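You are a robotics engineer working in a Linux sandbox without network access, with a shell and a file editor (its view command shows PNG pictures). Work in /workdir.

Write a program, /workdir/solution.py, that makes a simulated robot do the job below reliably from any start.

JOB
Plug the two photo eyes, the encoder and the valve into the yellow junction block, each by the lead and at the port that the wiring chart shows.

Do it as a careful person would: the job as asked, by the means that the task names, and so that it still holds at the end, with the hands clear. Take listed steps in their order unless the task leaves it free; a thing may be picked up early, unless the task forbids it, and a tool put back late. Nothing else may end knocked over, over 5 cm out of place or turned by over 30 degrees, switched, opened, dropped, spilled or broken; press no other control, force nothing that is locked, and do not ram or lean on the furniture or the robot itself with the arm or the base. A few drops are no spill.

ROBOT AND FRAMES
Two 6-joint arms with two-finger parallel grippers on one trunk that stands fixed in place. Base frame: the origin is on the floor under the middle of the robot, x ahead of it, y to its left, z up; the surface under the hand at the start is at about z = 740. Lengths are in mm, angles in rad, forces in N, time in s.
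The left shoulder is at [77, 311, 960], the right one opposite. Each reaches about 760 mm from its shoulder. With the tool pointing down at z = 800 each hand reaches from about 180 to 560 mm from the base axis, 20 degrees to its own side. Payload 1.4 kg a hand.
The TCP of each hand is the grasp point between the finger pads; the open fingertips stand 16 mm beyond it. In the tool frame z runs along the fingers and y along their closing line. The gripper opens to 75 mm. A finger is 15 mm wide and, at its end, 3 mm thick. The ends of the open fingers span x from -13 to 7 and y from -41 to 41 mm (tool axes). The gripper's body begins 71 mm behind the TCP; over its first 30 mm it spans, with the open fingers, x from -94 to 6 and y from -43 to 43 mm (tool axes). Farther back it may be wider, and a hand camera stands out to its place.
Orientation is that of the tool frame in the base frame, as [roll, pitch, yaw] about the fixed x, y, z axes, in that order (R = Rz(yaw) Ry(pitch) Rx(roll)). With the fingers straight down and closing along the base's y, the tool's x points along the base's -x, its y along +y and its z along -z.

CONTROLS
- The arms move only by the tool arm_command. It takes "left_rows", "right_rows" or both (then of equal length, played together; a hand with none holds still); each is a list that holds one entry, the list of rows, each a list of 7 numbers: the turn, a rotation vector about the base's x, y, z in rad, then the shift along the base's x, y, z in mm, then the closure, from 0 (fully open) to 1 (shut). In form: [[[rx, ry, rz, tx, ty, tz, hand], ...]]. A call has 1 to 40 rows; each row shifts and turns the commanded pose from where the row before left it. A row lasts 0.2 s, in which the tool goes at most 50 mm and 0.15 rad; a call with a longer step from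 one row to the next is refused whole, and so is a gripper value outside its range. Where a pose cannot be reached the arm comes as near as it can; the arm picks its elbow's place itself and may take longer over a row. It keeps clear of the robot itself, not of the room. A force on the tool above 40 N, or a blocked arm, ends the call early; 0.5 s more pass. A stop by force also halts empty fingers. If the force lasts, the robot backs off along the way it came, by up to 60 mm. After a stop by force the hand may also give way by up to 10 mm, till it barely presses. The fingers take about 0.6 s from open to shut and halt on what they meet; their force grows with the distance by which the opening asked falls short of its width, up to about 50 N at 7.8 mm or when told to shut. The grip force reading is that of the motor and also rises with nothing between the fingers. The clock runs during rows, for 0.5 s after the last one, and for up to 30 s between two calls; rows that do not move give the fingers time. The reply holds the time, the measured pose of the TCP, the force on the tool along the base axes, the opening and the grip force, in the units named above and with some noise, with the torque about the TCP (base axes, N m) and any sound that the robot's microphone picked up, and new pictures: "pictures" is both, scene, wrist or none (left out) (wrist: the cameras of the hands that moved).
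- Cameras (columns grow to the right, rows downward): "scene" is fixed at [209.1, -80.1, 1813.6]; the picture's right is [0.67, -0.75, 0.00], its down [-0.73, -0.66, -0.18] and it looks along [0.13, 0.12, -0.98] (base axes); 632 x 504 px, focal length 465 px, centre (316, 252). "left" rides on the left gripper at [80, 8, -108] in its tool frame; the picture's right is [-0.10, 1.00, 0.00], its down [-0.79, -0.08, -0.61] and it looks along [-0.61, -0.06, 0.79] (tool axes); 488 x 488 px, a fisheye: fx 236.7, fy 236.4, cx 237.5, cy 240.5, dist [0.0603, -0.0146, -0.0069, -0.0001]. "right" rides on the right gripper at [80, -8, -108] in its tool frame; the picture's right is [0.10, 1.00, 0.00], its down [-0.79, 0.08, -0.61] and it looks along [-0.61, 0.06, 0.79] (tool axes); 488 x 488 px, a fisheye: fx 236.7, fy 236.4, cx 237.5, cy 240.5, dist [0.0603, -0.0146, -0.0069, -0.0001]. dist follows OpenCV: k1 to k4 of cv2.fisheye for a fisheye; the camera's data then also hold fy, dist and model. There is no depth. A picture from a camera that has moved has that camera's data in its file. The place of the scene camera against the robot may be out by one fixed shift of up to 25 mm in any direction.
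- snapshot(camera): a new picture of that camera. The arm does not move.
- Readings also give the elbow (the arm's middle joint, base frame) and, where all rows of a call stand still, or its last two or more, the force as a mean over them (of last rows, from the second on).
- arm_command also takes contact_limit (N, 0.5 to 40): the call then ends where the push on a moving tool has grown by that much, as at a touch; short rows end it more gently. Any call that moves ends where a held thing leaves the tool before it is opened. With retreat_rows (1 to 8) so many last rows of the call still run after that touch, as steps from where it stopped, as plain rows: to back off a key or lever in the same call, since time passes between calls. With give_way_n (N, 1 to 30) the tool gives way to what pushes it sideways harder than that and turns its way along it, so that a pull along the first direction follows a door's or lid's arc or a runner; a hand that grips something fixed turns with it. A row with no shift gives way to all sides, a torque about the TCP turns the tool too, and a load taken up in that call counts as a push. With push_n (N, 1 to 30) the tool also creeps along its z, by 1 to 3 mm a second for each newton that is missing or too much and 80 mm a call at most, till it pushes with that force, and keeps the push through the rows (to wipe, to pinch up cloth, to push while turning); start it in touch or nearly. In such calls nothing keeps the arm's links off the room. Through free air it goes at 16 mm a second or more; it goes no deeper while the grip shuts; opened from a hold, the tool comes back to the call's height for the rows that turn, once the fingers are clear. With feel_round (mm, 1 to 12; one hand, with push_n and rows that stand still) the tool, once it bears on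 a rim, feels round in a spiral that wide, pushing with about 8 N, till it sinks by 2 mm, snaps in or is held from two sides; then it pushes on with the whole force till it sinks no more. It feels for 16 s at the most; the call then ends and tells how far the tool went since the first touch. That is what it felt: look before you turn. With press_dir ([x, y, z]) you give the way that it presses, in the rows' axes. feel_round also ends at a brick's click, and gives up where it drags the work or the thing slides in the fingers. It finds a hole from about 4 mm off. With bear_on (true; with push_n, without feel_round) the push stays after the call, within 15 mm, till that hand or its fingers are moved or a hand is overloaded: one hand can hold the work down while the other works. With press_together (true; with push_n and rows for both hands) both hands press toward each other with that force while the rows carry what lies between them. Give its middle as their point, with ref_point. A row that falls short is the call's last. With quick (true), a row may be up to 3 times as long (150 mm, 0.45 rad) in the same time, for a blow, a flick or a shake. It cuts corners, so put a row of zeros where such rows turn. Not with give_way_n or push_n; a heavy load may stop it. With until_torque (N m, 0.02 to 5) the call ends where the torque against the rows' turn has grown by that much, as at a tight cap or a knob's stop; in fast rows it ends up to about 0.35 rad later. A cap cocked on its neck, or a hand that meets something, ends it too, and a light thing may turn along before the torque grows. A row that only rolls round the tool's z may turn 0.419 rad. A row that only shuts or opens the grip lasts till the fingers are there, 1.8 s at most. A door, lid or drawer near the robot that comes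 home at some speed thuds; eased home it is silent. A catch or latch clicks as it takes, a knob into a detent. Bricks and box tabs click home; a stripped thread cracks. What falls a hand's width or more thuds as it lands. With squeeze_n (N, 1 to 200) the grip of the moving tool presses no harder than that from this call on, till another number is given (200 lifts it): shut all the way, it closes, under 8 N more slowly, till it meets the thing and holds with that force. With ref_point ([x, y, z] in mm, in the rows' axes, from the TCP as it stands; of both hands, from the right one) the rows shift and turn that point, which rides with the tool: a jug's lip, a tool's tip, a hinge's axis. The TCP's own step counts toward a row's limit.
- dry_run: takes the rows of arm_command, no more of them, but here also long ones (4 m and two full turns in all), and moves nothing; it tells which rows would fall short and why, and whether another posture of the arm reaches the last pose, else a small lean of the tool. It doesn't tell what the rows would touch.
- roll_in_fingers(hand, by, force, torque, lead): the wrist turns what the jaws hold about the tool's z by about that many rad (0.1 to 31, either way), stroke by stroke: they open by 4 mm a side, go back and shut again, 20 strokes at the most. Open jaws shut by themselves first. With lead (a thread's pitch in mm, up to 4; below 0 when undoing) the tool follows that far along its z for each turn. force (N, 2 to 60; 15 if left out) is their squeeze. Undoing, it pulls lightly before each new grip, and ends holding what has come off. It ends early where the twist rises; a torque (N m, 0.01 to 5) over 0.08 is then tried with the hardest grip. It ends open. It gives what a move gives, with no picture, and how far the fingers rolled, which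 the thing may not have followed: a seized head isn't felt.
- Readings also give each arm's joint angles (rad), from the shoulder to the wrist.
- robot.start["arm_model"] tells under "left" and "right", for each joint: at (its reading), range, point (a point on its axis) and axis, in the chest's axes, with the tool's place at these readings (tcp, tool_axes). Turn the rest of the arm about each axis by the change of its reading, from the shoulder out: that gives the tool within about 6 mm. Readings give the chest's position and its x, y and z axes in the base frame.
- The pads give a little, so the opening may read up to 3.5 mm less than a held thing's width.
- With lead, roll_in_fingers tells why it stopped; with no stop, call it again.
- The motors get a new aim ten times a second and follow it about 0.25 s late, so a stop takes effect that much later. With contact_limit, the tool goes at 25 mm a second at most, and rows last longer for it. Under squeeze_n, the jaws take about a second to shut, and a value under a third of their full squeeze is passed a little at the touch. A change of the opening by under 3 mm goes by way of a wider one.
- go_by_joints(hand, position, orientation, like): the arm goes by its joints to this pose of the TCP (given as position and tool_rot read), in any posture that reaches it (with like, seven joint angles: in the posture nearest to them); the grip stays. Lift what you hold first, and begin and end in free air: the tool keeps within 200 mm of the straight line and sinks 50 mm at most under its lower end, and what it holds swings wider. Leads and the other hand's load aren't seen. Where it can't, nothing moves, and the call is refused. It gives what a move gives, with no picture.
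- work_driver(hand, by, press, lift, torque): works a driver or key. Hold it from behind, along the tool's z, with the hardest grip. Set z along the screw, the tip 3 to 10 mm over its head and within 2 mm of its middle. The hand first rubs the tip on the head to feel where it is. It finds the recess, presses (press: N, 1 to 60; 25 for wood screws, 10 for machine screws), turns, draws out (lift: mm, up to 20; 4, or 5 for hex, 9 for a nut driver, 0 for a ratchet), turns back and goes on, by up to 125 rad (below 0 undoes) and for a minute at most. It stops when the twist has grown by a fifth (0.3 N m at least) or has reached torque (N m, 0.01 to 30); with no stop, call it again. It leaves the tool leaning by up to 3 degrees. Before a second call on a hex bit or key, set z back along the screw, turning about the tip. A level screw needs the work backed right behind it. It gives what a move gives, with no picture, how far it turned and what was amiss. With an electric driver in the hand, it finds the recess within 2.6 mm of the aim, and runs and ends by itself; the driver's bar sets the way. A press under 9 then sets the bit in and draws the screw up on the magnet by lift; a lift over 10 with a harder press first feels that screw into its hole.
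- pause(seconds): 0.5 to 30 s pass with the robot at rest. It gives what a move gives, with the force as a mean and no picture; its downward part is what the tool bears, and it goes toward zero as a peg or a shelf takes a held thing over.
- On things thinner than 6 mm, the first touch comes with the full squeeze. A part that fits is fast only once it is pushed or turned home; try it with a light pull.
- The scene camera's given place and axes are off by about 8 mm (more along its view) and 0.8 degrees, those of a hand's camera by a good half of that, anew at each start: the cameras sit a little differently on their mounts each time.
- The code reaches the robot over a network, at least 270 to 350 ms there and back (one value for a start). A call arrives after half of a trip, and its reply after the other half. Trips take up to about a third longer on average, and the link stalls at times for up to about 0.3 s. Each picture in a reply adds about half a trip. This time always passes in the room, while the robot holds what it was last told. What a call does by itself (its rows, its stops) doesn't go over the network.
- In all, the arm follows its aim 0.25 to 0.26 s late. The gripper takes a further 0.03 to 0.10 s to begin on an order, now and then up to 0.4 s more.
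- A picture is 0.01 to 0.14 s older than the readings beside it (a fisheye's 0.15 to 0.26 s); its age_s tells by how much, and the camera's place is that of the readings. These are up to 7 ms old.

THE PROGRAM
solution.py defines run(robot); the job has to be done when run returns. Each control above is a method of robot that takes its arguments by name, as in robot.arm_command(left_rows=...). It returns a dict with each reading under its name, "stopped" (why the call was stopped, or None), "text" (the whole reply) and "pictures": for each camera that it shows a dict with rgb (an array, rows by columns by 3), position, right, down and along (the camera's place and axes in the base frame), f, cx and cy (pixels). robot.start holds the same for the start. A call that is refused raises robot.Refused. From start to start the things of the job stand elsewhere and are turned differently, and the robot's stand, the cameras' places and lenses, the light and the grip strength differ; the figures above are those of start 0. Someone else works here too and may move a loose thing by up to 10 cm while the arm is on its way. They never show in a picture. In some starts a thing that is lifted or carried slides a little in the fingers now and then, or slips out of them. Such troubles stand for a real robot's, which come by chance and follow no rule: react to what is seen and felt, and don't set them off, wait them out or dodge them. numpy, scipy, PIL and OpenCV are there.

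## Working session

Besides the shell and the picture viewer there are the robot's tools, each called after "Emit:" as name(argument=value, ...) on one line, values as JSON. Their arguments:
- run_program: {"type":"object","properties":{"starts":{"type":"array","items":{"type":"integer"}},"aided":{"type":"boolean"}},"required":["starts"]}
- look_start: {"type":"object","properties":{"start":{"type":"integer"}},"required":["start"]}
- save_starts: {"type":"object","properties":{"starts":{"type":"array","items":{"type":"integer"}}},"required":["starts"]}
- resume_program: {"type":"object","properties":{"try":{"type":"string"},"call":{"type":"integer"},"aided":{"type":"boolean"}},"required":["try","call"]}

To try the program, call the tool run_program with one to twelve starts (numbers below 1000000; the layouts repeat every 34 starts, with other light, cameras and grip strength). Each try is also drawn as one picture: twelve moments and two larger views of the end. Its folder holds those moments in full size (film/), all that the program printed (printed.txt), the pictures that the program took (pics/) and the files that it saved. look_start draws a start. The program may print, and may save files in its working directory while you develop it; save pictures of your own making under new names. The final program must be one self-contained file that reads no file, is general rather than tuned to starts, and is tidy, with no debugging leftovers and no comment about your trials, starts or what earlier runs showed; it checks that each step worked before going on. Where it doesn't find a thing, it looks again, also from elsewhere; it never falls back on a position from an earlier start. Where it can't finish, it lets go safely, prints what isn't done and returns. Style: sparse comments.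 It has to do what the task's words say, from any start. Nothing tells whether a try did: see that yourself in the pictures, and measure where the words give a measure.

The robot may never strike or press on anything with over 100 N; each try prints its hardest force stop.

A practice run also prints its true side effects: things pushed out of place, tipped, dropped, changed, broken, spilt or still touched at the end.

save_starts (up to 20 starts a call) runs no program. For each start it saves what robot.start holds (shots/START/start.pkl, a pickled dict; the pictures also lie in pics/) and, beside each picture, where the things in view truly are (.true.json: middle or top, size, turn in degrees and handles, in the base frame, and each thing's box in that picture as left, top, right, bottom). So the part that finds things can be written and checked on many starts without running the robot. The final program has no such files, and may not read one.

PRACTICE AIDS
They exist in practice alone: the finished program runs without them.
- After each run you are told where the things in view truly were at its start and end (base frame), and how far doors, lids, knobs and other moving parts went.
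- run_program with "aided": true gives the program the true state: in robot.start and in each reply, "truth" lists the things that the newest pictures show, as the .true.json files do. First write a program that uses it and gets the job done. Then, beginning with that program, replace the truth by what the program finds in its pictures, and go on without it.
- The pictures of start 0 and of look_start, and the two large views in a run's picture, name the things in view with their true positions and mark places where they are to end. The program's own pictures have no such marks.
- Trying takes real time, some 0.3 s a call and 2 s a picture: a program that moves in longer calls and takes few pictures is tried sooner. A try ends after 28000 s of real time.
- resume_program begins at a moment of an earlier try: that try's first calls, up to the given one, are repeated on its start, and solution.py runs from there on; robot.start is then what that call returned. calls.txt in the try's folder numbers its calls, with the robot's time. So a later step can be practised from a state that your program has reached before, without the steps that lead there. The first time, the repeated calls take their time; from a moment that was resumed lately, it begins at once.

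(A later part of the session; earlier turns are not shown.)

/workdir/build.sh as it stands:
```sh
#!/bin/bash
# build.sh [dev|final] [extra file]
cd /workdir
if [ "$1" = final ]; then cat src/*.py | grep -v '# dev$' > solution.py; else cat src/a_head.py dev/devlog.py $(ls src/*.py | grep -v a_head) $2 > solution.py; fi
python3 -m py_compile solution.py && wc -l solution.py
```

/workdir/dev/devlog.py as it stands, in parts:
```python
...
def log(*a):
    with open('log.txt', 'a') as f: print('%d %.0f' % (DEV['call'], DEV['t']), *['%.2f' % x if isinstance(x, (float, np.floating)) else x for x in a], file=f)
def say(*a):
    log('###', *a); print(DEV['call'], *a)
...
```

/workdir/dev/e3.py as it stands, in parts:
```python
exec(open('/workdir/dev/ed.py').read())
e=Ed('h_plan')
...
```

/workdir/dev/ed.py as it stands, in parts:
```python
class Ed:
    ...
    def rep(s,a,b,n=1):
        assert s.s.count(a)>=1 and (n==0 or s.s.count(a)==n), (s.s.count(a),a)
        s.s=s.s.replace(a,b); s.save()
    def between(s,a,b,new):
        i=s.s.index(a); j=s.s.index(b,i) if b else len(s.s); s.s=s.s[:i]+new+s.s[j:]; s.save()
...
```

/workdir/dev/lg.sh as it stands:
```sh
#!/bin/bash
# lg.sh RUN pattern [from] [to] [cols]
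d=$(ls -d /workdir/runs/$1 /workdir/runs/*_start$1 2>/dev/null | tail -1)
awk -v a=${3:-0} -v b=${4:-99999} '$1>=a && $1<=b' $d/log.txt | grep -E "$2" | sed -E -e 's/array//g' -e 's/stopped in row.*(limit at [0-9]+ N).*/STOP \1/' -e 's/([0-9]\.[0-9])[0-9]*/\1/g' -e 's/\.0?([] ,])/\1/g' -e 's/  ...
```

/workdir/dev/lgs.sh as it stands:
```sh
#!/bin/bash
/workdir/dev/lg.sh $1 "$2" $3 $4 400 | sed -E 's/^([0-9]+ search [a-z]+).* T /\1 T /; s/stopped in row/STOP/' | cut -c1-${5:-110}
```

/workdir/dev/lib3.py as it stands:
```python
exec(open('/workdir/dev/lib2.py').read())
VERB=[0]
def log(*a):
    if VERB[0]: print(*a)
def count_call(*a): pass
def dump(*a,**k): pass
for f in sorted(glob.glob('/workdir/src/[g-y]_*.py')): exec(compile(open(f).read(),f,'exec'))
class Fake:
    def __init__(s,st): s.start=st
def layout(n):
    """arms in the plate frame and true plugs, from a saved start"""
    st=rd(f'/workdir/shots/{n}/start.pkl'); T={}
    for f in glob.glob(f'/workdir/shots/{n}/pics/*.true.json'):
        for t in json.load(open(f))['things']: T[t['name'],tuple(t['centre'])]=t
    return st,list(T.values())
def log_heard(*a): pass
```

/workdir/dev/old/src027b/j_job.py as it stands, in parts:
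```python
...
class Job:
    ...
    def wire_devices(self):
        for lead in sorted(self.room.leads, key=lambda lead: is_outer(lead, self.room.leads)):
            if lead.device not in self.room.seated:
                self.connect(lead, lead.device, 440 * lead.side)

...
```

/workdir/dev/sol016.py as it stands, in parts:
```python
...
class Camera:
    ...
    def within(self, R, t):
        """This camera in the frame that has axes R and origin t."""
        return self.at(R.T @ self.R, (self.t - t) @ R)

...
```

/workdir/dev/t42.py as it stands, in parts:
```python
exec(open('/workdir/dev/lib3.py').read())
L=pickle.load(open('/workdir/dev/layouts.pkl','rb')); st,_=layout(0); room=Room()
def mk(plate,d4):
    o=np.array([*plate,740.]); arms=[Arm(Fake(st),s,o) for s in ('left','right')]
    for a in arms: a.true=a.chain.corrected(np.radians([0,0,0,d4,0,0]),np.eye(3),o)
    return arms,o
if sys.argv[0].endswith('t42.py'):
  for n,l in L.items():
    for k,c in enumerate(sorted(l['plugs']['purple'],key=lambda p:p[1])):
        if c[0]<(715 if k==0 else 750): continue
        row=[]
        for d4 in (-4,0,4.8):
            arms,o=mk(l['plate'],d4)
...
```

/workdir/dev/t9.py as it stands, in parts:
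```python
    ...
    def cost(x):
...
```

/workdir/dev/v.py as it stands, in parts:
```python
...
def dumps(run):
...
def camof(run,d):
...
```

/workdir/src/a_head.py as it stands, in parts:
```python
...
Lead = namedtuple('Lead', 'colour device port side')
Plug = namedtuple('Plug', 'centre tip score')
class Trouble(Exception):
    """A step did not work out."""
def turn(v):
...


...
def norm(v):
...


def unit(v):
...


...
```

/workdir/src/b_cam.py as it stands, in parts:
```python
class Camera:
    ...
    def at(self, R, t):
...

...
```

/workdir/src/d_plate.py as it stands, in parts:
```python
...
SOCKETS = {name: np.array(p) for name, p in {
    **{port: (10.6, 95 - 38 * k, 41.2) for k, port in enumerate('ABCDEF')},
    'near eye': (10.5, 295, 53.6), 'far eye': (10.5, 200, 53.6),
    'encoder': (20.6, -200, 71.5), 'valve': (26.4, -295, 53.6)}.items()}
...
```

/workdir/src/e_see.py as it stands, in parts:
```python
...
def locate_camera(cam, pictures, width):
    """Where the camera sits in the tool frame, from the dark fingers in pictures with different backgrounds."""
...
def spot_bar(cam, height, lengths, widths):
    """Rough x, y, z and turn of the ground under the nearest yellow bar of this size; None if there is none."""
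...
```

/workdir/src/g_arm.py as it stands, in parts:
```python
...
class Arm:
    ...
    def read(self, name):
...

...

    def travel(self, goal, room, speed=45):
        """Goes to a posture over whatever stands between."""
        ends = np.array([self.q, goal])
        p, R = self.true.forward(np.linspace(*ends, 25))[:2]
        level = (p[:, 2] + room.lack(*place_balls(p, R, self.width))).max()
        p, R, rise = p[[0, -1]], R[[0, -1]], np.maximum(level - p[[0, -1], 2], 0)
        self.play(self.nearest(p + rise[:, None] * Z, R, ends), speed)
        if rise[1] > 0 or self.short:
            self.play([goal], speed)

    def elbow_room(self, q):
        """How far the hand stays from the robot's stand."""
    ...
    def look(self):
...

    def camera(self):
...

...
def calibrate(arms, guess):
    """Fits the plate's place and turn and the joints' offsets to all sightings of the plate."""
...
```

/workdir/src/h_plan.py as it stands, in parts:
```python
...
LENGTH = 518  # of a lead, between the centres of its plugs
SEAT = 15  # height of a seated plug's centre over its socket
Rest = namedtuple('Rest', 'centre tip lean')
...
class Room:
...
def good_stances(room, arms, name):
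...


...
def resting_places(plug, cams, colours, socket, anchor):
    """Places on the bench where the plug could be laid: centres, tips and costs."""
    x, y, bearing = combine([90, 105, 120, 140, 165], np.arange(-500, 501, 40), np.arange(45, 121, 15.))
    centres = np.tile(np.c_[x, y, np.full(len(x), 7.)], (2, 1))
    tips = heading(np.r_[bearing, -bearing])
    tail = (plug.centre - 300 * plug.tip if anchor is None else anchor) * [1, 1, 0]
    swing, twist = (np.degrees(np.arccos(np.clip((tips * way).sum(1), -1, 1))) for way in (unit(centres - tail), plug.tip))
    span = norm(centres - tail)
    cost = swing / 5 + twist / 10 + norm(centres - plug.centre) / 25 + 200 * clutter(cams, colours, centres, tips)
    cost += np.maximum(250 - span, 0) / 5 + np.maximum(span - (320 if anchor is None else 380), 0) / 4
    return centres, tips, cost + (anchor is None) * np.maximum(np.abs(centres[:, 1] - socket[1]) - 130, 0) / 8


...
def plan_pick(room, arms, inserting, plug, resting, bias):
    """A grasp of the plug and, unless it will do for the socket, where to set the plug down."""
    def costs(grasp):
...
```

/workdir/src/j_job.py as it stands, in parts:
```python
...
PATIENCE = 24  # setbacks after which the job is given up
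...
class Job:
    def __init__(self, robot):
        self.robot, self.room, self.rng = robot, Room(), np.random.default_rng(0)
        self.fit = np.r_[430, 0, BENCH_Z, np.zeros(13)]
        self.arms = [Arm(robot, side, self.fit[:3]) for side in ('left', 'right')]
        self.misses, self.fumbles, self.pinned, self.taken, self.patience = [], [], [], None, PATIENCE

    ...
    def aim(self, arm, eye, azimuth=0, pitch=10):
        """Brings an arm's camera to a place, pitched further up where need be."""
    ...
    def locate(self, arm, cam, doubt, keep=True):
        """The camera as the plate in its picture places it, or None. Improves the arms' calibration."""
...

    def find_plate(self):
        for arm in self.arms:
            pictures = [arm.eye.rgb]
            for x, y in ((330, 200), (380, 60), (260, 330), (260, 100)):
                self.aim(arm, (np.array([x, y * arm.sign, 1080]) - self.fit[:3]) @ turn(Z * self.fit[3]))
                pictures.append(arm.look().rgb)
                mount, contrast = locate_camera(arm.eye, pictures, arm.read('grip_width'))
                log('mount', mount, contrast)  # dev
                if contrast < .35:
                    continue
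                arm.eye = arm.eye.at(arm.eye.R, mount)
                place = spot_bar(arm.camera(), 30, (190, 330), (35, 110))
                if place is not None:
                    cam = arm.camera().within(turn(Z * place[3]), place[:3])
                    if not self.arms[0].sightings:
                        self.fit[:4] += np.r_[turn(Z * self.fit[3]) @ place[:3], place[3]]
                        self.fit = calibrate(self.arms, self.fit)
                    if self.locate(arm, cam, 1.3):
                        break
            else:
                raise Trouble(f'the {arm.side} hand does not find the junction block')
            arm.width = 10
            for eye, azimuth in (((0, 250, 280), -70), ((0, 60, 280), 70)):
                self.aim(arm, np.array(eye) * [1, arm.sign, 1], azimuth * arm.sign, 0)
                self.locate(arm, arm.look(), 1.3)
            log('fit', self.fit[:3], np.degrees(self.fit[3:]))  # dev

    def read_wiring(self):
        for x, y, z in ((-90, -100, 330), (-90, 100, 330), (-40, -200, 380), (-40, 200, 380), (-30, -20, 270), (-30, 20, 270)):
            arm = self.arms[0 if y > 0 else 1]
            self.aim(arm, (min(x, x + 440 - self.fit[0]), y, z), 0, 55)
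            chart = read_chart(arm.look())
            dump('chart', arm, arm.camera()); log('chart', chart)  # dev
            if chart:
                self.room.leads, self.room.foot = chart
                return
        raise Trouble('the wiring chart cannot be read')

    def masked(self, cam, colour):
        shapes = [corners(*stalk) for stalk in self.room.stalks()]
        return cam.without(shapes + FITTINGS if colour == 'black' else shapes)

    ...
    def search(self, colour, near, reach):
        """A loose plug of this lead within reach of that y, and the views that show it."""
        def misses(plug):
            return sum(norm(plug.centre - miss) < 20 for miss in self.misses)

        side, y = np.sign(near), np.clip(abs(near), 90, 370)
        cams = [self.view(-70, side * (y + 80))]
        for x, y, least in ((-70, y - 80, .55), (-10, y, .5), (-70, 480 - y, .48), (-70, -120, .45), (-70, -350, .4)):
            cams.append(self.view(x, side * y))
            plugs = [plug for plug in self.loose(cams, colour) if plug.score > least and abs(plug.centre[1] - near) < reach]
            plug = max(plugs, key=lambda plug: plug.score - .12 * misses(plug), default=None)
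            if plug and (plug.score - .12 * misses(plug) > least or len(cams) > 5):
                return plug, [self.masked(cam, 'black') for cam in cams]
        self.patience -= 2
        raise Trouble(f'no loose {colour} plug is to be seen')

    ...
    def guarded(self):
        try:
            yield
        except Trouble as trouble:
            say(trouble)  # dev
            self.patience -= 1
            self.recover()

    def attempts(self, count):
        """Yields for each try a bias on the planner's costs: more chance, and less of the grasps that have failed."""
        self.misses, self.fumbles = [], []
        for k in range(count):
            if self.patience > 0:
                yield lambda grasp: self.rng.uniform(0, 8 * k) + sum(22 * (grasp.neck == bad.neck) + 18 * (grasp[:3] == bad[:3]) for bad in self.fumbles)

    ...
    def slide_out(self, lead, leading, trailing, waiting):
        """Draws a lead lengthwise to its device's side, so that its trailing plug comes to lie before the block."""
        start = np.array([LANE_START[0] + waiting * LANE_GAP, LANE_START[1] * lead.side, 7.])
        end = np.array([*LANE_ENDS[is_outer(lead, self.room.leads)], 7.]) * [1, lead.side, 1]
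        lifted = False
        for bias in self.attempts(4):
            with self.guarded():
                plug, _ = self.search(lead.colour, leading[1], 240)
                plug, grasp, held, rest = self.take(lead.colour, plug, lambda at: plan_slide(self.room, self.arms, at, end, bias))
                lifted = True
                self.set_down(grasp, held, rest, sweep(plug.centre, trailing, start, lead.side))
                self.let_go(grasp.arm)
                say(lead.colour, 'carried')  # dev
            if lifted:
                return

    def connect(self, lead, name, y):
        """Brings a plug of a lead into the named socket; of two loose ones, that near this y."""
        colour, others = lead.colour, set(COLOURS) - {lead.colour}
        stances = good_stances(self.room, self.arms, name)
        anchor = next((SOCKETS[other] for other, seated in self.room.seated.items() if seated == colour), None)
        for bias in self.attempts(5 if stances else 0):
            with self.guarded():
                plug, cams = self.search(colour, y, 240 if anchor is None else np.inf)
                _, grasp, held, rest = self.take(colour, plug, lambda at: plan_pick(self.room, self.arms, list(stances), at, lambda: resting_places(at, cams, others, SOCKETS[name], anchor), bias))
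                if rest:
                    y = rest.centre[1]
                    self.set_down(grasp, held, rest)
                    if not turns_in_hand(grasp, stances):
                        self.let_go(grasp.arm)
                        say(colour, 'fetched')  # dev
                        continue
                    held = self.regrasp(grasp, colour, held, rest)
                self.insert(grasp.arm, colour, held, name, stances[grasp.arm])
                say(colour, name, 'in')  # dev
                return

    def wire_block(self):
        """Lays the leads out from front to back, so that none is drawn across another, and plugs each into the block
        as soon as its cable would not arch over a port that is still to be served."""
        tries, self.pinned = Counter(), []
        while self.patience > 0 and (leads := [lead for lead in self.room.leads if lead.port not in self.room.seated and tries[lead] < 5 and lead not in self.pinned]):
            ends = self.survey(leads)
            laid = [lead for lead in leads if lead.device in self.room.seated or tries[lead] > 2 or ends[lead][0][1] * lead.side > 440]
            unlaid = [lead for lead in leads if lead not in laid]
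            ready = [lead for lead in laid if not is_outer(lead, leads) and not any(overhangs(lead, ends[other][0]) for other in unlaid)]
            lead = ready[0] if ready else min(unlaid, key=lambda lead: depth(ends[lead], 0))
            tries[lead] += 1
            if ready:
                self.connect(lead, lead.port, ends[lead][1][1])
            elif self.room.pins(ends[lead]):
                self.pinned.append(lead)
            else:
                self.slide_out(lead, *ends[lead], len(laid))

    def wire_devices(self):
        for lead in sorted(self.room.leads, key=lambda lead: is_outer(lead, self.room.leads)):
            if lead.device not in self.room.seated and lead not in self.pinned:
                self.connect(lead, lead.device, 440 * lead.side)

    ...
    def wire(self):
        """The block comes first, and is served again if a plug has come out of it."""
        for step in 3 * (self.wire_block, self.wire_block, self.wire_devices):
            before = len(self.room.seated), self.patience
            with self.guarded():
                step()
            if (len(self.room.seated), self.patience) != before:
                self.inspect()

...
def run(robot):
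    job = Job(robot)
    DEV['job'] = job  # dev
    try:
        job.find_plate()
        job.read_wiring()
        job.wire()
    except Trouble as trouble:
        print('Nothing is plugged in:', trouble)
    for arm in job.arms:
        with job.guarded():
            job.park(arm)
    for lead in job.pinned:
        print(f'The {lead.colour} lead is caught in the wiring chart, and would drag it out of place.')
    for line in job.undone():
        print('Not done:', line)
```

```bash
cd /workdir; cat > /tmp/e.py <<'E'
exec(open('dev/ed.py').read())
h=Ed('h_plan')
h.rep("""    return centres, tips, cost + (anchor is None) * np.maximum(np.abs(centres[:, 1] - socket[1]) - 130, 0) / 8
""","""    if anchor is None:
        cost += np.maximum(np.abs(centres[:, 1] - socket[1]) - 130, 0) / 8
        cost[LENGTH - centres[:, 1] * np.sign(tips[:, 1]) > BENCH_END - 20] = np.inf
    return centres, tips, cost
""")
h.rep('''"""Places on the bench where the plug could be laid: centres, tips and costs."""''','''"""Places where the plug could be laid without pushing its lead off the bench: centres, tips and costs."""''')
h.rep("SEAT = 15 ","BENCH_END = 600  # from the plate's middle\nSEAT = 15 ")
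g=Ed('g_arm')
g.rep('''    def travel(self, goal, room, speed=45):
        """Goes to a posture over whatever stands between."""
''','''    def travel(self, goal, room, speed=45):
        try:
            self.fly(goal, room, speed)
        except Trouble as trouble:
            if 'blocked' not in str(trouble) or norm(self.read('force')) > 12:
                raise
            self.fly(goal, room, speed / 2)

    def fly(self, goal, room, speed):
        """Goes to a posture over whatever stands between."""
''')
j=Ed('j_job')
j.between("    def find_plate(self):","    def read_wiring(self):",'''    def find_plate(self, arm):
        pictures = [arm.eye.rgb]
        for x, y in ((330, 200), (380, 60), (260, 330), (260, 100)):
            self.aim(arm, (np.array([x, y * arm.sign, 1080]) - self.fit[:3]) @ turn(Z * self.fit[3]))
            pictures.append(arm.look().rgb)
            mount, contrast = locate_camera(arm.eye, pictures, arm.read('grip_width'))
            log('mount', mount, contrast)  # dev
            if contrast < .35:
                continue
            arm.eye = arm.eye.at(arm.eye.R, mount)
            place = spot_bar(arm.camera(), 30, (190, 330), (35, 110))
            if place is not None:
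                cam = arm.camera().within(turn(Z * place[3]), place[:3])
                if not any(other.sightings for other in self.arms):
                    self.fit[:4] += np.r_[turn(Z * self.fit[3]) @ place[:3], place[3]]
                    self.fit = calibrate(self.arms, self.fit)
                if self.locate(arm, cam, 1.3):
                    return
        raise Trouble(f'the {arm.side} hand does not find the junction block')

    def get_bearings(self, arm):
        if not arm.sightings:
            self.find_plate(arm)
        arm.width = 10
        for eye, azimuth in (((0, 250, 280), -70), ((0, 60, 280), 70)):
            self.aim(arm, np.array(eye) * [1, arm.sign, 1], azimuth * arm.sign, 0)
            self.locate(arm, arm.look(), 1.3)
        log('fit', self.fit[:3], np.degrees(self.fit[3:]))  # dev

''')
j.rep('''    def masked(self''','''    def prepare(self):
        """True once both hands know where the plate is and the chart has been read."""
        for _ in range(3):
            with self.guarded():
                for arm in self.arms:
                    if len(arm.sightings) < 3:
                        self.get_bearings(arm)
                self.read_wiring()
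                return True
        return False

    def masked(self''')
j.rep('''    try:
        job.find_plate()
        job.read_wiring()
        job.wire()
    except Trouble as trouble:
        print('Nothing is plugged in:', trouble)
''','''    if job.prepare():
        job.wire()
    else:
        print('Not done: no lead is plugged in.')
''')
j.rep("            say(trouble)  # dev\n","            print('Setback:', trouble)\n            log('###', trouble)  # dev\n")
j.rep("self.misses, self.fumbles, self.pinned, self.taken, self.patience = [], [], [], None, PATIENCE","self.misses, self.fumbles, self.pinned, self.unseen = [], [], [], Counter()\n        self.taken, self.patience = None, PATIENCE")
j.rep("        self.patience -= 2\n","        self.patience -= 1\n        self.unseen[colour] += 1\n")
j.rep('''    def attempts(self, count):''','''    def worth_trying(self, lead):
        return self.patience > 0 and self.unseen[lead.colour] < 2 and lead not in self.pinned

    def attempts(self, lead, count):''')
j.rep("            if self.patience > 0:\n                yield","            if self.worth_trying(lead):\n                yield")
j.rep("self.attempts(4)","self.attempts(lead, 4)")
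j.rep("self.attempts(5 if stances else 0)","self.attempts(lead, 5 if stances else 0)")
j.rep("        while self.patience > 0 and (leads := [lead for lead in self.room.leads if lead.port not in self.room.seated and tries[lead] < 5 and lead not in self.pinned]):","        while leads := [lead for lead in self.room.leads if lead.port not in self.room.seated and tries[lead] < 5 and self.worth_trying(lead)]:")
j.rep("            if lead.device not in self.room.seated and lead not in self.pinned:","            if lead.device not in self.room.seated:")
j.rep("            before = len(self.room.seated), self.patience\n","            before = len(self.room.seated), self.patience\n            self.unseen.clear()\n")
E
cat dev/ed.py; python3 /tmp/e.py && ./build.sh dev; grep -n "def find_plate" -A3 src/j_job.py | head; grep -n "def read_wiring" -B3 -A2 src/j_job.py
```

```text
class Ed:
    def __init__(s,name): s.p='/workdir/src/'+name+'.py'; s.s=open(s.p).read()
    def rep(s,a,b,n=1):
        assert s.s.count(a)>=1 and (n==0 or s.s.count(a)==n), (s.s.count(a),a)
        s.s=s.s.replace(a,b); s.save()
    def between(s,a,b,new):
        i=s.s.index(a); j=s.s.index(b,i) if b else len(s.s); s.s=s.s[:i]+new+s.s[j:]; s.save()
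    def save(s): open(s.p,'w').write(s.s)
1666 solution.py
48:    def find_plate(self, arm):
49-        pictures = [arm.eye.rgb]
50-        for x, y in ((330, 200), (380, 60), (260, 330), (260, 100)):
51-            self.aim(arm, (np.array([x, y * arm.sign, 1080]) - self.fit[:3]) @ turn(Z * self.fit[3]))
74-            self.locate(arm, arm.look(), 1.3)
75-        log('fit', self.fit[:3], np.degrees(self.fit[3:]))  # dev
76-
77:    def read_wiring(self):
78-        for x, y, z in ((-90, -100, 330), (-90, 100, 330), (-40, -200, 380), (-40, 200, 380), (-30, -20, 270), (-30, 20, 270)):
79-            arm = self.arms[0 if y > 0 else 1]
```

```bash
cd /workdir; cat > dev/t72.py <<'E'
import sys; A=sys.argv; sys.argv=['x']
exec(open('/workdir/dev/v.py').read())
exec(open('/workdir/dev/t42.py').read())
run='/workdir/runs/030_start5'; D=dumps(run)
cams=[camof(run,d) for d in D if d['tag']=='view' and 205<d['call']<221]
arms,o=mk((491.3,1.7),0)
room.leads=[Lead('orange','near eye','C',1),Lead('green','far eye','A',1),Lead('purple','encoder','F',-1),Lead('black','valve','D',-1)]
room.seated={'A':'green'}; room.foot=np.array([[300,-210,0],[263,206,0.]])
VERB[0]=1
st_=good_stances(room,arms,'C')
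plug=Plug(np.array([227,100,7.]),unit([-.3,-.9,0]),1)
plan_pick(room,arms,list(st_),plug,lambda:resting_places(plug,cams,{'green','purple','black'},SOCKETS['C'],None),lambda g:0)
E
OMP_NUM_THREADS=1 python3 dev/t72.py
```

```text
stance C left 0.0 0.0
stance C right 0.0 0.0
plan 120.33888960341842 left [88.    1.   45.    1.    0.   60.62] [ 120.   60. -120.   20.]
```

```bash
cd /workdir; rm -rf dev/old/src033; cp -r src dev/old/src033; cp solution.py dev/old/solution033.py
```

```text
(no output)
```

Emit:
run_program(starts=[3,4,30,14,20,24,29,31,33,17,27,5], aided=true)

```text
start 3: the program ran to its end; ended at 1722 s after 692 calls; force stops 0; side effects: none; picture: runs/033_start3/film.png
truly, at the start (base frame, mm): orange lead middle [646.0, 117.0, 743.0]; orange plug middle [643.0, 377.0, 747.0], turned -180.0 degrees; orange plug middle [650.0, -143.0, 747.0], turned 1.0 degrees; green lead middle [560.0, -67.0, 743.0]; green plug middle [532.0, 190.0, 747.0], turned 2.0 degrees; green plug middle [589.0, -323.0, 747.0], turned 4.0 degrees; purple lead middle [681.0, 2.0, 743.0]; purple plug middle [677.0, 261.0, 747.0], turned -180.0 degrees; purple plug middle [684.0, -258.0, 747.0], turned 1.0 degrees; black lead middle [585.0, 46.0, 744.0]; black plug middle [585.0, 304.0, 747.0], turned -177.0 degrees; black plug middle [535.0, -205.0, 746.0], turned -17.0 degrees
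truly, at the end (base frame, mm): orange lead middle [512.0, 177.0, 884.0]; orange plug middle [450.0, 295.0, 808.0], turned 64.0 degrees; orange plug middle [450.0, 19.0, 795.0], turned -179.0 degrees; green lead middle [527.0, 167.0, 891.0]; green plug middle [450.0, 200.0, 807.0], turned 40.0 degrees; green plug middle [450.0, 95.0, 795.0], turned -159.0 degrees; purple lead middle [536.0, -178.0, 833.0]; purple plug middle [450.0, -95.0, 796.0], turned -22.0 degrees; purple plug middle [460.0, -200.0, 825.0], turned 170.0 degrees; black lead middle [518.0, -164.0, 896.0]; black plug middle [450.0, -19.0, 795.0], turned -4.0 degrees; black plug middle [466.0, -295.0, 807.0], turned 178.0 degrees
53 green carried
Setback: the plug is out of reach
Setback: the plug is out of reach
Setback: the plug is out of reach
Setback: something keeps the fingers from the black plug
Setback: the plug is out of reach
Setback: the plug is out of reach
Setback: the plug is out of reach
Setback: the plug is out of reach
168 green A in
Setback: no loose black plug is to be seen
Setback: no loose black plug is to be seen
246 orange carried
295 orange C in
336 purple carried
386 purple F in
439 black carried
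489 black D in
542 green far eye in
584 purple encoder in
624 orange near eye in
665 black valve in

start 4: the program ran to its end; ended at 1653 s after 730 calls; force stops 0; side effects: none; picture: runs/033_start4/film.png
truly, at the start (base frame, mm): orange lead middle [644.0, 30.0, 744.0]; orange plug middle [619.0, 289.0, 747.0], turned -173.0 degrees; orange plug middle [703.0, -220.0, 747.0], turned 24.0 degrees; green lead middle [636.0, -163.0, 743.0]; green plug middle [588.0, 89.0, 747.0], turned 7.0 degrees; green plug middle [669.0, -416.0, 747.0], turned -7.0 degrees; purple lead middle [742.0, -160.0, 743.0]; purple plug middle [736.0, 100.0, 747.0], turned -179.0 degrees; purple plug middle [749.0, -420.0, 747.0], turned 2.0 degrees; black lead middle [667.0, -53.0, 744.0]; black plug middle [703.0, 204.0, 747.0], turned 172.0 degrees; black plug middle [630.0, -310.0, 746.0], turned -7.0 degrees
truly, at the end (base frame, mm): orange lead middle [559.0, 54.0, 897.0]; orange plug middle [500.0, 195.0, 807.0], turned -16.0 degrees; orange plug middle [500.0, -81.0, 795.0], turned -158.0 degrees; green lead middle [569.0, 65.0, 904.0]; green plug middle [500.0, 100.0, 809.0], turned 34.0 degrees; green plug middle [501.0, -5.0, 796.0], turned -157.0 degrees; purple lead middle [571.0, -267.0, 918.0]; purple plug middle [500.0, -195.0, 796.0], turned -22.0 degrees; purple plug middle [510.0, -300.0, 825.0], turned -179.0 degrees; black lead middle [573.0, -262.0, 891.0]; black plug middle [500.0, -119.0, 795.0], turned -24.0 degrees
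53 green carried
103 green A in
143 black carried
182 orange carried
220 orange fetched
281 orange C in
321 purple carried
Setback: the fingers missed the purple plug
Setback: the purple plug has slid in the fingers
458 purple F in
512 black D in
563 green far eye in
605 purple encoder in
660 orange near eye in
703 black valve in

start 30: the program ran to its end; ended at 1400 s after 584 calls; force stops 0; side effects: none; picture: runs/033_start30/film.png
truly, at the start (base frame, mm): orange lead middle [573.0, -4.0, 746.0]; orange plug middle [570.0, 248.0, 746.0], turned -14.0 degrees; orange plug middle [637.0, -253.0, 747.0], turned -168.0 degrees; green lead middle [544.0, -100.0, 743.0]; green plug middle [541.0, 159.0, 747.0], turned 176.0 degrees; green plug middle [553.0, -360.0, 747.0], turned -179.0 degrees; purple lead middle [580.0, -180.0, 743.0]; purple plug middle [611.0, 72.0, 747.0], turned -17.0 degrees; purple plug middle [578.0, -437.0, 747.0], turned -7.0 degrees; black lead middle [641.0, -24.0, 744.0]; black plug middle [638.0, 235.0, 747.0], turned 177.0 degrees; black plug middle [622.0, -279.0, 747.0], turned -9.0 degrees
truly, at the end (base frame, mm): orange lead middle [509.0, 72.0, 891.0]; orange plug middle [450.0, 195.0, 808.0], turned 43.0 degrees; orange plug middle [450.0, -81.0, 795.0], turned -178.0 degrees; green lead middle [519.0, 59.0, 906.0]; green plug middle [450.0, 100.0, 807.0], turned 20.0 degrees; green plug middle [451.0, -5.0, 796.0], turned -159.0 degrees; purple lead middle [532.0, -270.0, 897.0]; purple plug middle [450.0, -195.0, 795.0], turned 0.0 degrees; purple plug middle [460.0, -300.0, 825.0], turned 157.0 degrees; black lead middle [509.0, -262.0, 906.0]; black plug middle [450.0, -119.0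, 795.0], turned 5.0 degrees; black plug middle [467.0, -395.0, 808.0], turned -157.0 degrees
54 green carried
108 green A in
149 purple carried
197 purple F in
236 orange carried
286 orange C in
327 black carried
377 black D in
429 green far eye in
473 purple encoder in
513 orange near eye in
557 black valve in

start 14: the program ran to its end; ended at 1451 s after 604 calls; force stops 0; side effects: none; picture: runs/033_start14/film.png
truly, at the start (base frame, mm): orange lead middle [564.0, 44.0, 744.0]; orange plug middle [554.0, 303.0, 747.0], turned -179.0 degrees; orange plug middle [525.0, -208.0, 746.0], turned -28.0 degrees; green lead middle [499.0, -101.0, 743.0]; green plug middle [510.0, 158.0, 747.0], turned -2.0 degrees; green plug middle [488.0, -361.0, 747.0], turned 177.0 degrees; purple lead middle [611.0, -46.0, 743.0]; purple plug middle [642.0, 212.0, 747.0], turned 173.0 degrees; purple plug middle [581.0, -304.0, 747.0], turned -6.0 degrees; black lead middle [554.0, -148.0, 743.0]; black plug middle [518.0, 110.0, 747.0], turned -176.0 degrees; black plug middle [583.0, -405.0, 747.0], turned 3.0 degrees
truly, at the end (base frame, mm): orange lead middle [459.0, 124.0, 891.0]; orange plug middle [400.0, 245.0, 807.0], turned 66.0 degrees; orange plug middle [400.0, -31.0, 795.0], turned -178.0 degrees; green lead middle [468.0, 115.0, 903.0]; green plug middle [400.0, 150.0, 807.0], turned 60.0 degrees; green plug middle [400.0, 45.0, 795.0], turned 174.0 degrees; purple lead middle [464.0, -216.0, 924.0]; purple plug middle [400.0, -145.0, 795.0], turned -3.0 degrees; purple plug middle [410.0, -250.0, 826.0], turned 128.0 degrees; black lead middle [458.0, -211.0, 906.0]; black plug middle [400.0, -69.0, 795.0], turned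 21.0 degrees; black plug middle [417.0, -345.0, 807.0], turned -176.0 degrees
53 green carried
101 green A in
140 orange carried
190 orange C in
229 black carried
269 purple carried
323 purple F in
373 black D in
429 green far eye in
470 purple encoder in
512 orange near eye in
576 black valve in

start 20: the program ran to its end; ended at 1378 s after 580 calls; force stops 0; side effects: none; picture: runs/033_start20/film.png
truly, at the start (base frame, mm): orange lead middle [611.0, 95.0, 743.0]; orange plug middle [597.0, 355.0, 747.0], turned -177.0 degrees; orange plug middle [625.0, -164.0, 747.0], turned 3.0 degrees; green lead middle [541.0, 56.0, 743.0]; green plug middle [543.0, 316.0, 747.0], turned 179.0 degrees; green plug middle [538.0, -204.0, 747.0], turned 179.0 degrees; purple lead middle [679.0, -140.0, 743.0]; purple plug middle [661.0, 120.0, 747.0], turned -177.0 degrees; purple plug middle [696.0, -399.0, 747.0], turned 4.0 degrees; black lead middle [592.0, -32.0, 743.0]; black plug middle [572.0, 227.0, 747.0], turned -177.0 degrees; black plug middle [611.0, -291.0, 747.0], turned -176.0 degrees
truly, at the end (base frame, mm): orange lead middle [505.0, 171.0, 897.0]; orange plug middle [450.0, 295.0, 807.0], turned 66.0 degrees; orange plug middle [450.0, 19.0, 795.0], turned 176.0 degrees; green lead middle [510.0, 166.0, 910.0]; green plug middle [450.0, 200.0, 807.0], turned 63.0 degrees; green plug middle [450.0, 95.0, 795.0], turned -175.0 degrees; purple lead middle [517.0, -164.0, 922.0]; purple plug middle [450.0, -95.0, 795.0], turned -21.0 degrees; purple plug middle [460.0, -200.0, 827.0], turned 170.0 degrees; black lead middle [501.0, -164.0, 910.0]; black plug middle [450.0, -19.0, 795.0], turned -1.0 degrees;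 black plug middle [466.0, -295.0, 807.0], turned 179.0 degrees
53 green carried
103 green A in
144 black carried
183 orange carried
237 orange C in
277 purple carried
327 purple F in
377 black D in
430 green far eye in
471 purple encoder in
512 orange near eye in
553 black valve in

start 24: the program ran to its end; ended at 1372 s after 575 calls; force stops 0; side effects: none; picture: runs/033_start24/film.png
truly, at the start (base frame, mm): orange lead middle [668.0, 86.0, 745.0]; orange plug middle [659.0, 340.0, 746.0], turned 4.0 degrees; orange plug middle [606.0, -156.0, 747.0], turned 159.0 degrees; green lead middle [553.0, 12.0, 743.0]; green plug middle [554.0, 272.0, 747.0], turned 179.0 degrees; green plug middle [553.0, -247.0, 747.0], turned 179.0 degrees; purple lead middle [684.0, -69.0, 743.0]; purple plug middle [682.0, 191.0, 747.0], turned -179.0 degrees; purple plug middle [686.0, -329.0, 747.0], turned 1.0 degrees; black lead middle [610.0, 9.0, 746.0]; black plug middle [587.0, 268.0, 746.0], turned -175.0 degrees; black plug middle [631.0, -251.0, 746.0], turned 5.0 degrees
truly, at the end (base frame, mm): orange lead middle [507.0, 169.0, 896.0]; orange plug middle [450.0, 295.0, 808.0], turned 28.0 degrees; orange plug middle [450.0, 19.0, 796.0], turned -166.0 degrees; green lead middle [517.0, 160.0, 907.0]; green plug middle [451.0, 200.0, 808.0], turned 40.0 degrees; green plug middle [450.0, 95.0, 795.0], turned -175.0 degrees; purple lead middle [514.0, -164.0, 924.0]; purple plug middle [450.0, -95.0, 796.0], turned -11.0 degrees; purple plug middle [460.0, -201.0, 825.0], turned 159.0 degrees; black lead middle [508.0, -161.0, 901.0]; black plug middle [450.0, -19.0, 795.0], turned -180.0 degrees; black plug middle [467.0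, -295.0, 808.0], turned -22.0 degrees
54 green carried
102 green A in
142 black carried
180 orange carried
229 orange C in
270 purple carried
320 purple F in
370 black D in
423 green far eye in
465 purple encoder in
507 orange near eye in
548 black valve in

start 29: the program ran to its end; ended at 1379 s after 581 calls; force stops 0; side effects: none; picture: runs/033_start29/film.png
truly, at the start (base frame, mm): orange lead middle [693.0, -21.0, 745.0]; orange plug middle [693.0, 238.0, 747.0], turned 171.0 degrees; orange plug middle [709.0, -279.0, 746.0], turned -3.0 degrees; green lead middle [593.0, 27.0, 743.0]; green plug middle [587.0, 286.0, 747.0], turned -179.0 degrees; green plug middle [600.0, -233.0, 747.0], turned -179.0 degrees; purple lead middle [705.0, -111.0, 743.0]; purple plug middle [754.0, 142.0, 747.0], turned 170.0 degrees; purple plug middle [646.0, -361.0, 747.0], turned -13.0 degrees; black lead middle [655.0, 37.0, 743.0]; black plug middle [651.0, 297.0, 747.0], turned 179.0 degrees; black plug middle [658.0, -222.0, 747.0], turned -180.0 degrees
truly, at the end (base frame, mm): orange lead middle [555.0, 164.0, 898.0]; orange plug middle [500.0, 295.0, 807.0], turned 20.0 degrees; orange plug middle [500.0, 19.0, 795.0], turned -159.0 degrees; green lead middle [562.0, 164.0, 909.0]; green plug middle [500.0, 200.0, 807.0], turned 56.0 degrees; green plug middle [500.0, 95.0, 795.0], turned 179.0 degrees; purple lead middle [585.0, -180.0, 886.0]; purple plug middle [500.0, -95.0, 795.0], turned -27.0 degrees; purple plug middle [510.0, -201.0, 825.0], turned -177.0 degrees; black lead middle [551.0, -167.0, 911.0]; black plug middle [500.0, -19.0, 795.0], turned -24.0 degrees; black plug middle [516.0, -296.0, 807.0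], turned -157.0 degrees
54 green carried
102 green A in
143 black carried
182 orange carried
234 orange C in
275 purple carried
327 purple F in
377 black D in
427 green far eye in
470 purple encoder in
511 orange near eye in
554 black valve in

start 31: the program ran to its end; ended at 1424 s after 574 calls; force stops 0; side effects: none; picture: runs/033_start31/film.png
truly, at the start (base frame, mm): orange lead middle [657.0, 142.0, 743.0]; orange plug middle [641.0, 400.0, 747.0], turned 2.0 degrees; orange plug middle [673.0, -116.0, 747.0], turned 2.0 degrees; green lead middle [599.0, 16.0, 743.0]; green plug middle [593.0, 275.0, 747.0], turned -180.0 degrees; green plug middle [605.0, -244.0, 747.0], turned -179.0 degrees; purple lead middle [711.0, -34.0, 743.0]; purple plug middle [720.0, 226.0, 747.0], turned 178.0 degrees; purple plug middle [702.0, -293.0, 747.0], turned -2.0 degrees; black lead middle [631.0, 10.0, 743.0]; black plug middle [633.0, 268.0, 747.0], turned -8.0 degrees; black plug middle [645.0, -248.0, 747.0], turned -179.0 degrees
truly, at the end (base frame, mm): orange lead middle [555.0, 216.0, 899.0]; orange plug middle [501.0, 345.0, 807.0], turned 24.0 degrees; orange plug middle [500.0, 69.0, 795.0], turned -157.0 degrees; green lead middle [561.0, 212.0, 911.0]; green plug middle [500.0, 250.0, 807.0], turned 44.0 degrees; green plug middle [500.0, 145.0, 795.0], turned -171.0 degrees; purple lead middle [581.0, -122.0, 900.0]; purple plug middle [500.0, -45.0, 795.0], turned -21.0 degrees; purple plug middle [510.0, -150.0, 825.0], turned -180.0 degrees; black lead middle [551.0, -116.0, 911.0]; black plug middle [500.0, 31.0, 796.0], turned -19.0 degrees; black plug middle [516.0, -245.0, 807.0], turned -152.0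 degrees
54 green carried
106 green A in
146 black carried
184 orange carried
234 orange C in
275 purple carried
326 purple F in
375 black D in
426 green far eye in
466 purple encoder in
507 orange near eye in
548 black valve in

start 33: the program ran to its end; ended at 1360 s after 573 calls; force stops 0; side effects: none; picture: runs/033_start33/film.png
truly, at the start (base frame, mm): orange lead middle [656.0, 181.0, 743.0]; orange plug middle [628.0, 439.0, 747.0], turned -174.0 degrees; orange plug middle [683.0, -78.0, 747.0], turned 6.0 degrees; green lead middle [587.0, 3.0, 743.0]; green plug middle [580.0, 263.0, 747.0], turned -179.0 degrees; green plug middle [595.0, -256.0, 747.0], turned -179.0 degrees; purple lead middle [731.0, 40.0, 743.0]; purple plug middle [743.0, 300.0, 747.0], turned 177.0 degrees; purple plug middle [719.0, -219.0, 747.0], turned -2.0 degrees; black lead middle [620.0, 102.0, 743.0]; black plug middle [627.0, 361.0, 747.0], turned 177.0 degrees; black plug middle [613.0, -158.0, 747.0], turned 178.0 degrees
truly, at the end (base frame, mm): orange lead middle [557.0, 216.0, 898.0]; orange plug middle [501.0, 345.0, 807.0], turned 22.0 degrees; orange plug middle [500.0, 69.0, 795.0], turned -160.0 degrees; green lead middle [563.0, 215.0, 909.0]; green plug middle [500.0, 250.0, 807.0], turned 45.0 degrees; green plug middle [500.0, 145.0, 795.0], turned -180.0 degrees; purple lead middle [575.0, -117.0, 911.0]; purple plug middle [500.0, -45.0, 795.0], turned -30.0 degrees; purple plug middle [510.0, -151.0, 825.0], turned -173.0 degrees; black lead middle [552.0, -115.0, 910.0]; black plug middle [500.0, 31.0, 795.0], turned -23.0 degrees; black plug middle [516.0, -245.0, 807.0], turned -153.0 degrees
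54 green carried
104 green A in
143 black carried
181 orange carried
233 orange C in
274 purple carried
324 purple F in
374 black D in
424 green far eye in
465 purple encoder in
506 orange near eye in
547 black valve in

start 17: the program ran to its end; ended at 1461 s after 616 calls; force stops 0; side effects: none; picture: runs/033_start17/film.png
truly, at the start (base frame, mm): orange lead middle [615.0, 88.0, 743.0]; orange plug middle [600.0, 348.0, 747.0], turned -177.0 degrees; orange plug middle [633.0, -172.0, 747.0], turned -179.0 degrees; green lead middle [537.0, -13.0, 743.0]; green plug middle [532.0, 247.0, 747.0], turned 180.0 degrees; green plug middle [543.0, -273.0, 747.0], turned -179.0 degrees; purple lead middle [606.0, -129.0, 744.0]; purple plug middle [664.0, 123.0, 747.0], turned 171.0 degrees; purple plug middle [559.0, -385.0, 747.0], turned -10.0 degrees; black lead middle [582.0, -42.0, 744.0]; black plug middle [572.0, 218.0, 747.0], turned -177.0 degrees; black plug middle [598.0, -300.0, 747.0], turned 5.0 degrees
truly, at the end (base frame, mm): orange lead middle [507.0, 171.0, 895.0]; orange plug middle [450.0, 295.0, 807.0], turned 50.0 degrees; orange plug middle [450.0, 19.0, 795.0], turned -179.0 degrees; green lead middle [514.0, 167.0, 907.0]; green plug middle [450.0, 200.0, 807.0], turned 63.0 degrees; green plug middle [450.0, 95.0, 795.0], turned 176.0 degrees; purple lead middle [535.0, -188.0, 868.0]; purple plug middle [450.0, -95.0, 795.0], turned 2.0 degrees; purple plug middle [461.0, -200.0, 826.0], turned -170.0 degrees; black lead middle [524.0, -170.0, 855.0]; black plug middle [450.0, -19.0, 795.0], turned 23.0 degrees; black plug middle [466.0, -295.0, 807.0], turned 111.0 degrees
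52 green carried
100 green A in
140 black carried
178 orange carried
228 orange C in
269 purple carried
Setback: the fingers missed the purple plug
341 purple F in
413 black D in
464 green far eye in
508 purple encoder in
549 orange near eye in
589 black valve in

start 27: the program ran to its end; ended at 1417 s after 579 calls; force stops 0; side effects: none; picture: runs/033_start27/film.png
truly, at the start (base frame, mm): orange lead middle [574.0, 90.0, 743.0]; orange plug middle [530.0, 347.0, 747.0], turned -171.0 degrees; orange plug middle [631.0, -164.0, 747.0], turned 14.0 degrees; green lead middle [547.0, -16.0, 743.0]; green plug middle [535.0, 244.0, 747.0], turned 3.0 degrees; green plug middle [559.0, -275.0, 747.0], turned -177.0 degrees; purple lead middle [647.0, -106.0, 743.0]; purple plug middle [666.0, 153.0, 747.0], turned 175.0 degrees; purple plug middle [628.0, -365.0, 747.0], turned -4.0 degrees; black lead middle [613.0, 72.0, 744.0]; black plug middle [664.0, 326.0, 746.0], turned -12.0 degrees; black plug middle [561.0, -183.0, 747.0], turned 172.0 degrees
truly, at the end (base frame, mm): orange lead middle [507.0, 168.0, 897.0]; orange plug middle [450.0, 295.0, 807.0], turned 32.0 degrees; orange plug middle [451.0, 19.0, 796.0], turned -163.0 degrees; green lead middle [514.0, 163.0, 908.0]; green plug middle [450.0, 200.0, 807.0], turned 57.0 degrees; green plug middle [450.0, 95.0, 795.0], turned 175.0 degrees; purple lead middle [507.0, -163.0, 930.0]; purple plug middle [450.0, -95.0, 795.0], turned 1.0 degrees; purple plug middle [460.0, -201.0, 825.0], turned 154.0 degrees; black lead middle [498.0, -165.0, 909.0]; black plug middle [451.0, -19.0, 795.0], turned -164.0 degrees; black plug middle [466.0, -296.0, 807.0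], turned -35.0 degrees
52 green carried
92 black carried
129 orange carried
179 green A in
228 orange C in
269 purple carried
323 purple F in
373 black D in
427 green far eye in
471 purple encoder in
512 orange near eye in
553 black valve in

start 5: the program ran to its end; ended at 1452 s after 593 calls; force stops 0; side effects: none; picture: runs/033_start5/film.png
truly, at the start (base frame, mm): orange lead middle [678.0, 32.0, 744.0]; orange plug middle [619.0, 281.0, 746.0], turned 27.0 degrees; orange plug middle [692.0, -227.0, 747.0], turned -178.0 degrees; green lead middle [600.0, -43.0, 743.0]; green plug middle [593.0, 216.0, 747.0], turned -179.0 degrees; green plug middle [607.0, -303.0, 747.0], turned -179.0 degrees; purple lead middle [744.0, 6.0, 743.0]; purple plug middle [725.0, 265.0, 747.0], turned -176.0 degrees; purple plug middle [762.0, -253.0, 747.0], turned 4.0 degrees; black lead middle [658.0, 107.0, 743.0]; black plug middle [682.0, 366.0, 747.0], turned -4.0 degrees; black plug middle [634.0, -151.0, 747.0], turned 174.0 degrees
truly, at the end (base frame, mm): orange lead middle [556.0, 168.0, 897.0]; orange plug middle [500.0, 295.0, 807.0], turned 27.0 degrees; orange plug middle [500.0, 19.0, 795.0], turned -155.0 degrees; green lead middle [564.0, 159.0, 909.0]; green plug middle [500.0, 200.0, 807.0], turned 28.0 degrees; green plug middle [500.0, 95.0, 795.0], turned -164.0 degrees; purple lead middle [578.0, -171.0, 909.0]; purple plug middle [501.0, -95.0, 796.0], turned -29.0 degrees; purple plug middle [510.0, -200.0, 825.0], turned -177.0 degrees; black lead middle [571.0, -164.0, 895.0]; black plug middle [501.0, -19.0, 796.0], turned -25.0 degrees; black plug middle [516.0, -295.0, 807.0], turned -157.0 degrees
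54 green carried
94 black carried
133 orange carried
185 green A in
237 orange C in
278 purple carried
332 purple F in
386 black D in
441 green far eye in
482 purple encoder in
525 orange near eye in
566 black valve in
```

```bash
cd /workdir; dev/lgs.sh 033_start3 'plan|###|search black|hover|near|down|shut|held|tail|!!' 0 130 200;  dev/lgs.sh 033_start3 'plan|###|search black|hover' 168 440 200 | awk 'NR<=14 || /plan|hover|###/'
```

```text
15 chart [Leadcolour='orange' device='near eye' port='C' side=1.0 Leadcolour='green' device='far eye' port='A' side=1.0 Leadcolour='purple' device='encoder' port='F' side=-1.0 Leadcolour='black' devic
24 search black T [146 305 8] 90 [96 -204 7] 90
28 plan 8.7 left [88 1 0 0 0 0.8] [80 558 95 0]
30 hover [92.4 191.4 7.8] [-0.1  0.9 0] 0.8 [92.4 191.3 7.6] [-0.1 1  0] 0.8
32 near [92.1 188.9 7.8] [-0.1 1 -0] 0.8 [16 1.4 -38.7] [-0.6 0.1 0.5]
34 near [92.6 189 7.8] [-0 1 -0] 0.9 [2.5 -0.1 -12.6] [-0.9 0.7 1]
36 near [92.4 189.2 7.8] [-0 1 -0] 0.8 [1.9 -1.2 -9.3] [-2.6 1.1 0.2]
38 down [-0 0.7 0.1] -0.1 [-2.7 1.2 1.8]
40 shut [0.4 -1.6 1.1] -1.1 [0.5 0.1 -0.1] 12.7 [-0.2 0 7.4]
44 held [0.2 -0.2 10.9] [1 0 0] 0.7 12.7
53 ### green carried
63 search black T [143 310 8] 90 [53 -43 16] 90
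67 search black T [143 310 8] 90 [53 -43 16] 90
67 plan inf left [75 -1 0 0 0 0.5] [125 -558 -95 -10]
67 ### the plug is out of reach
71 search black T [143 310 8] 90 [53 -43 16] 90
71 plan inf left [75 -1 0 0 0 0.5] [125 -558 -95 -10]
71 ### the plug is out of reach
75 search black T [143 310 8] 90 [53 -43 16] 90
75 plan inf left [75 -1 0 0 0 0.5] [125 -558 -95 -10]
75 ### the plug is out of reach
79 search black T [143 310 8] 90 [53 -43 16] 90
81 search black T [143 310 8] 90 [53 -43 16] 90
83 search black T [143 310 8] 90 [53 -43 16] 90
83 plan 34.6 right [88 -1 0 0 0 22.5] [125 -558 -95 20]
87 hover [50.5 -36.9 16.7] [0.7 -0.7 0] 0.4 [55.4 -39.2 16.7] [-0.9 0.3 -0] 0.6
89 near [52.2 -38.4 16.7] [0.7 -0.6 -0] 0.4 [16.6 -0.3 -37.6] [1.3 1.7 -0.1]
91 near [53 -38.1 16.7] [0.7 -0.6 0] 0.4 [11.6 -1.6 -19.8] [-3.2 -1.1 12.6]
92 ### something keeps the fingers from the black plug
104 search black T [143 310 8] 90 [53 -43 16] 90
108 search black T [143 310 8] 90 [53 -43 16] 90
108 plan inf left [75 -1 0 0 0 0.5] [125 -558 -95 -10]
108 ### the plug is out of reach
112 search black T [143 310 8] 90 [53 -43 16] 90
112 plan inf left [75 -1 0 0 0 0.5] [125 -558 -95 -10]
112 ### the plug is out of reach
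116 search black T [143 310 8] 90 [53 -43 16] 90
116 plan inf left [75 -1 0 0 0 0.5] [125 -558 -95 -10]
116 ### the plug is out of reach
120 search black T [143 310 8] 90 [53 -43 16] 90
120 plan inf left [75 -1 0 0 0 0.5] [125 -558 -95 -10]
120 ### the plug is out of reach
130 search black T [143 310 8] 90 [53 -43 16] 90
168 ### green A in
178 search black T [142 311 8] 90 [53 -43 16] 90
183 search black T [142 311 8] 90 [53 -43 16] 90
185 search black T [142 311 8] 90 [53 -43 16] 90
187 search black T [142 311 8] 90 [53 -43 16] 90
190 search black T [142 311 8] 90 [53 -43 16] 90
192 search black T [142 311 8] 90 [53 -43 16] 90
192 ### no loose black plug is to be seen
197 search black T [142 311 8] 90 [53 -43 16] 90
199 search black T [142 311 8] 90 [53 -43 16] 90
201 search black T [142 311 8] 90 [53 -43 16] 90
204 search black T [142 311 8] 90 [53 -43 16] 90
206 search black T [142 311 8] 90 [53 -43 16] 90
206 ### no loose black plug is to be seen
220 plan 21.3 left [88 1 -15 0 0 15.9] [125 558 95 -10]
223 hover [203.3 379.7  7.7] [0 1 0] 0.8 [203.5 379.3 7.1] [0 1  -0] 0.8
246 ### orange carried
260 plan 1.8 left [63 1 0 0 0 1.8] None
263 hover [120 36.8 7.4] [-0 -1  -0] 0.8 [120 36.8 7.2] [-0 -1  -0] 0.8
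295 ### orange C in
310 plan 42.6 right [88 -1 25 0 0 47.8] [80 -558 -95 10]
313 hover [243.3 -257.3  7.8] [-0 -1  0] 0.9 [243.5  -257.4 7.5] [-0 -1  0] 0.9
336 ### purple carried
350 plan 4.1 right [63 1 0 0 0 4.1] None
353 hover [122.6 -47.3 7.4] [0 1  0] 0.9 [122.6 -47.3 7.4] [0 1  -0] 0.9
386 ### purple F in
413 plan 46 right [88 1 10 0 0 51.3] [125 -558 -95 10]
416 hover [88.1 -142.1 7.5] [-0.4 -0.9 0] 0.4 [-17 -126 17.2] [-0.9 0.1 -0] 0.4 [15.6 -126.6 17.3] [0.9 0.1  -0] 0.3
439 ### black carried
```

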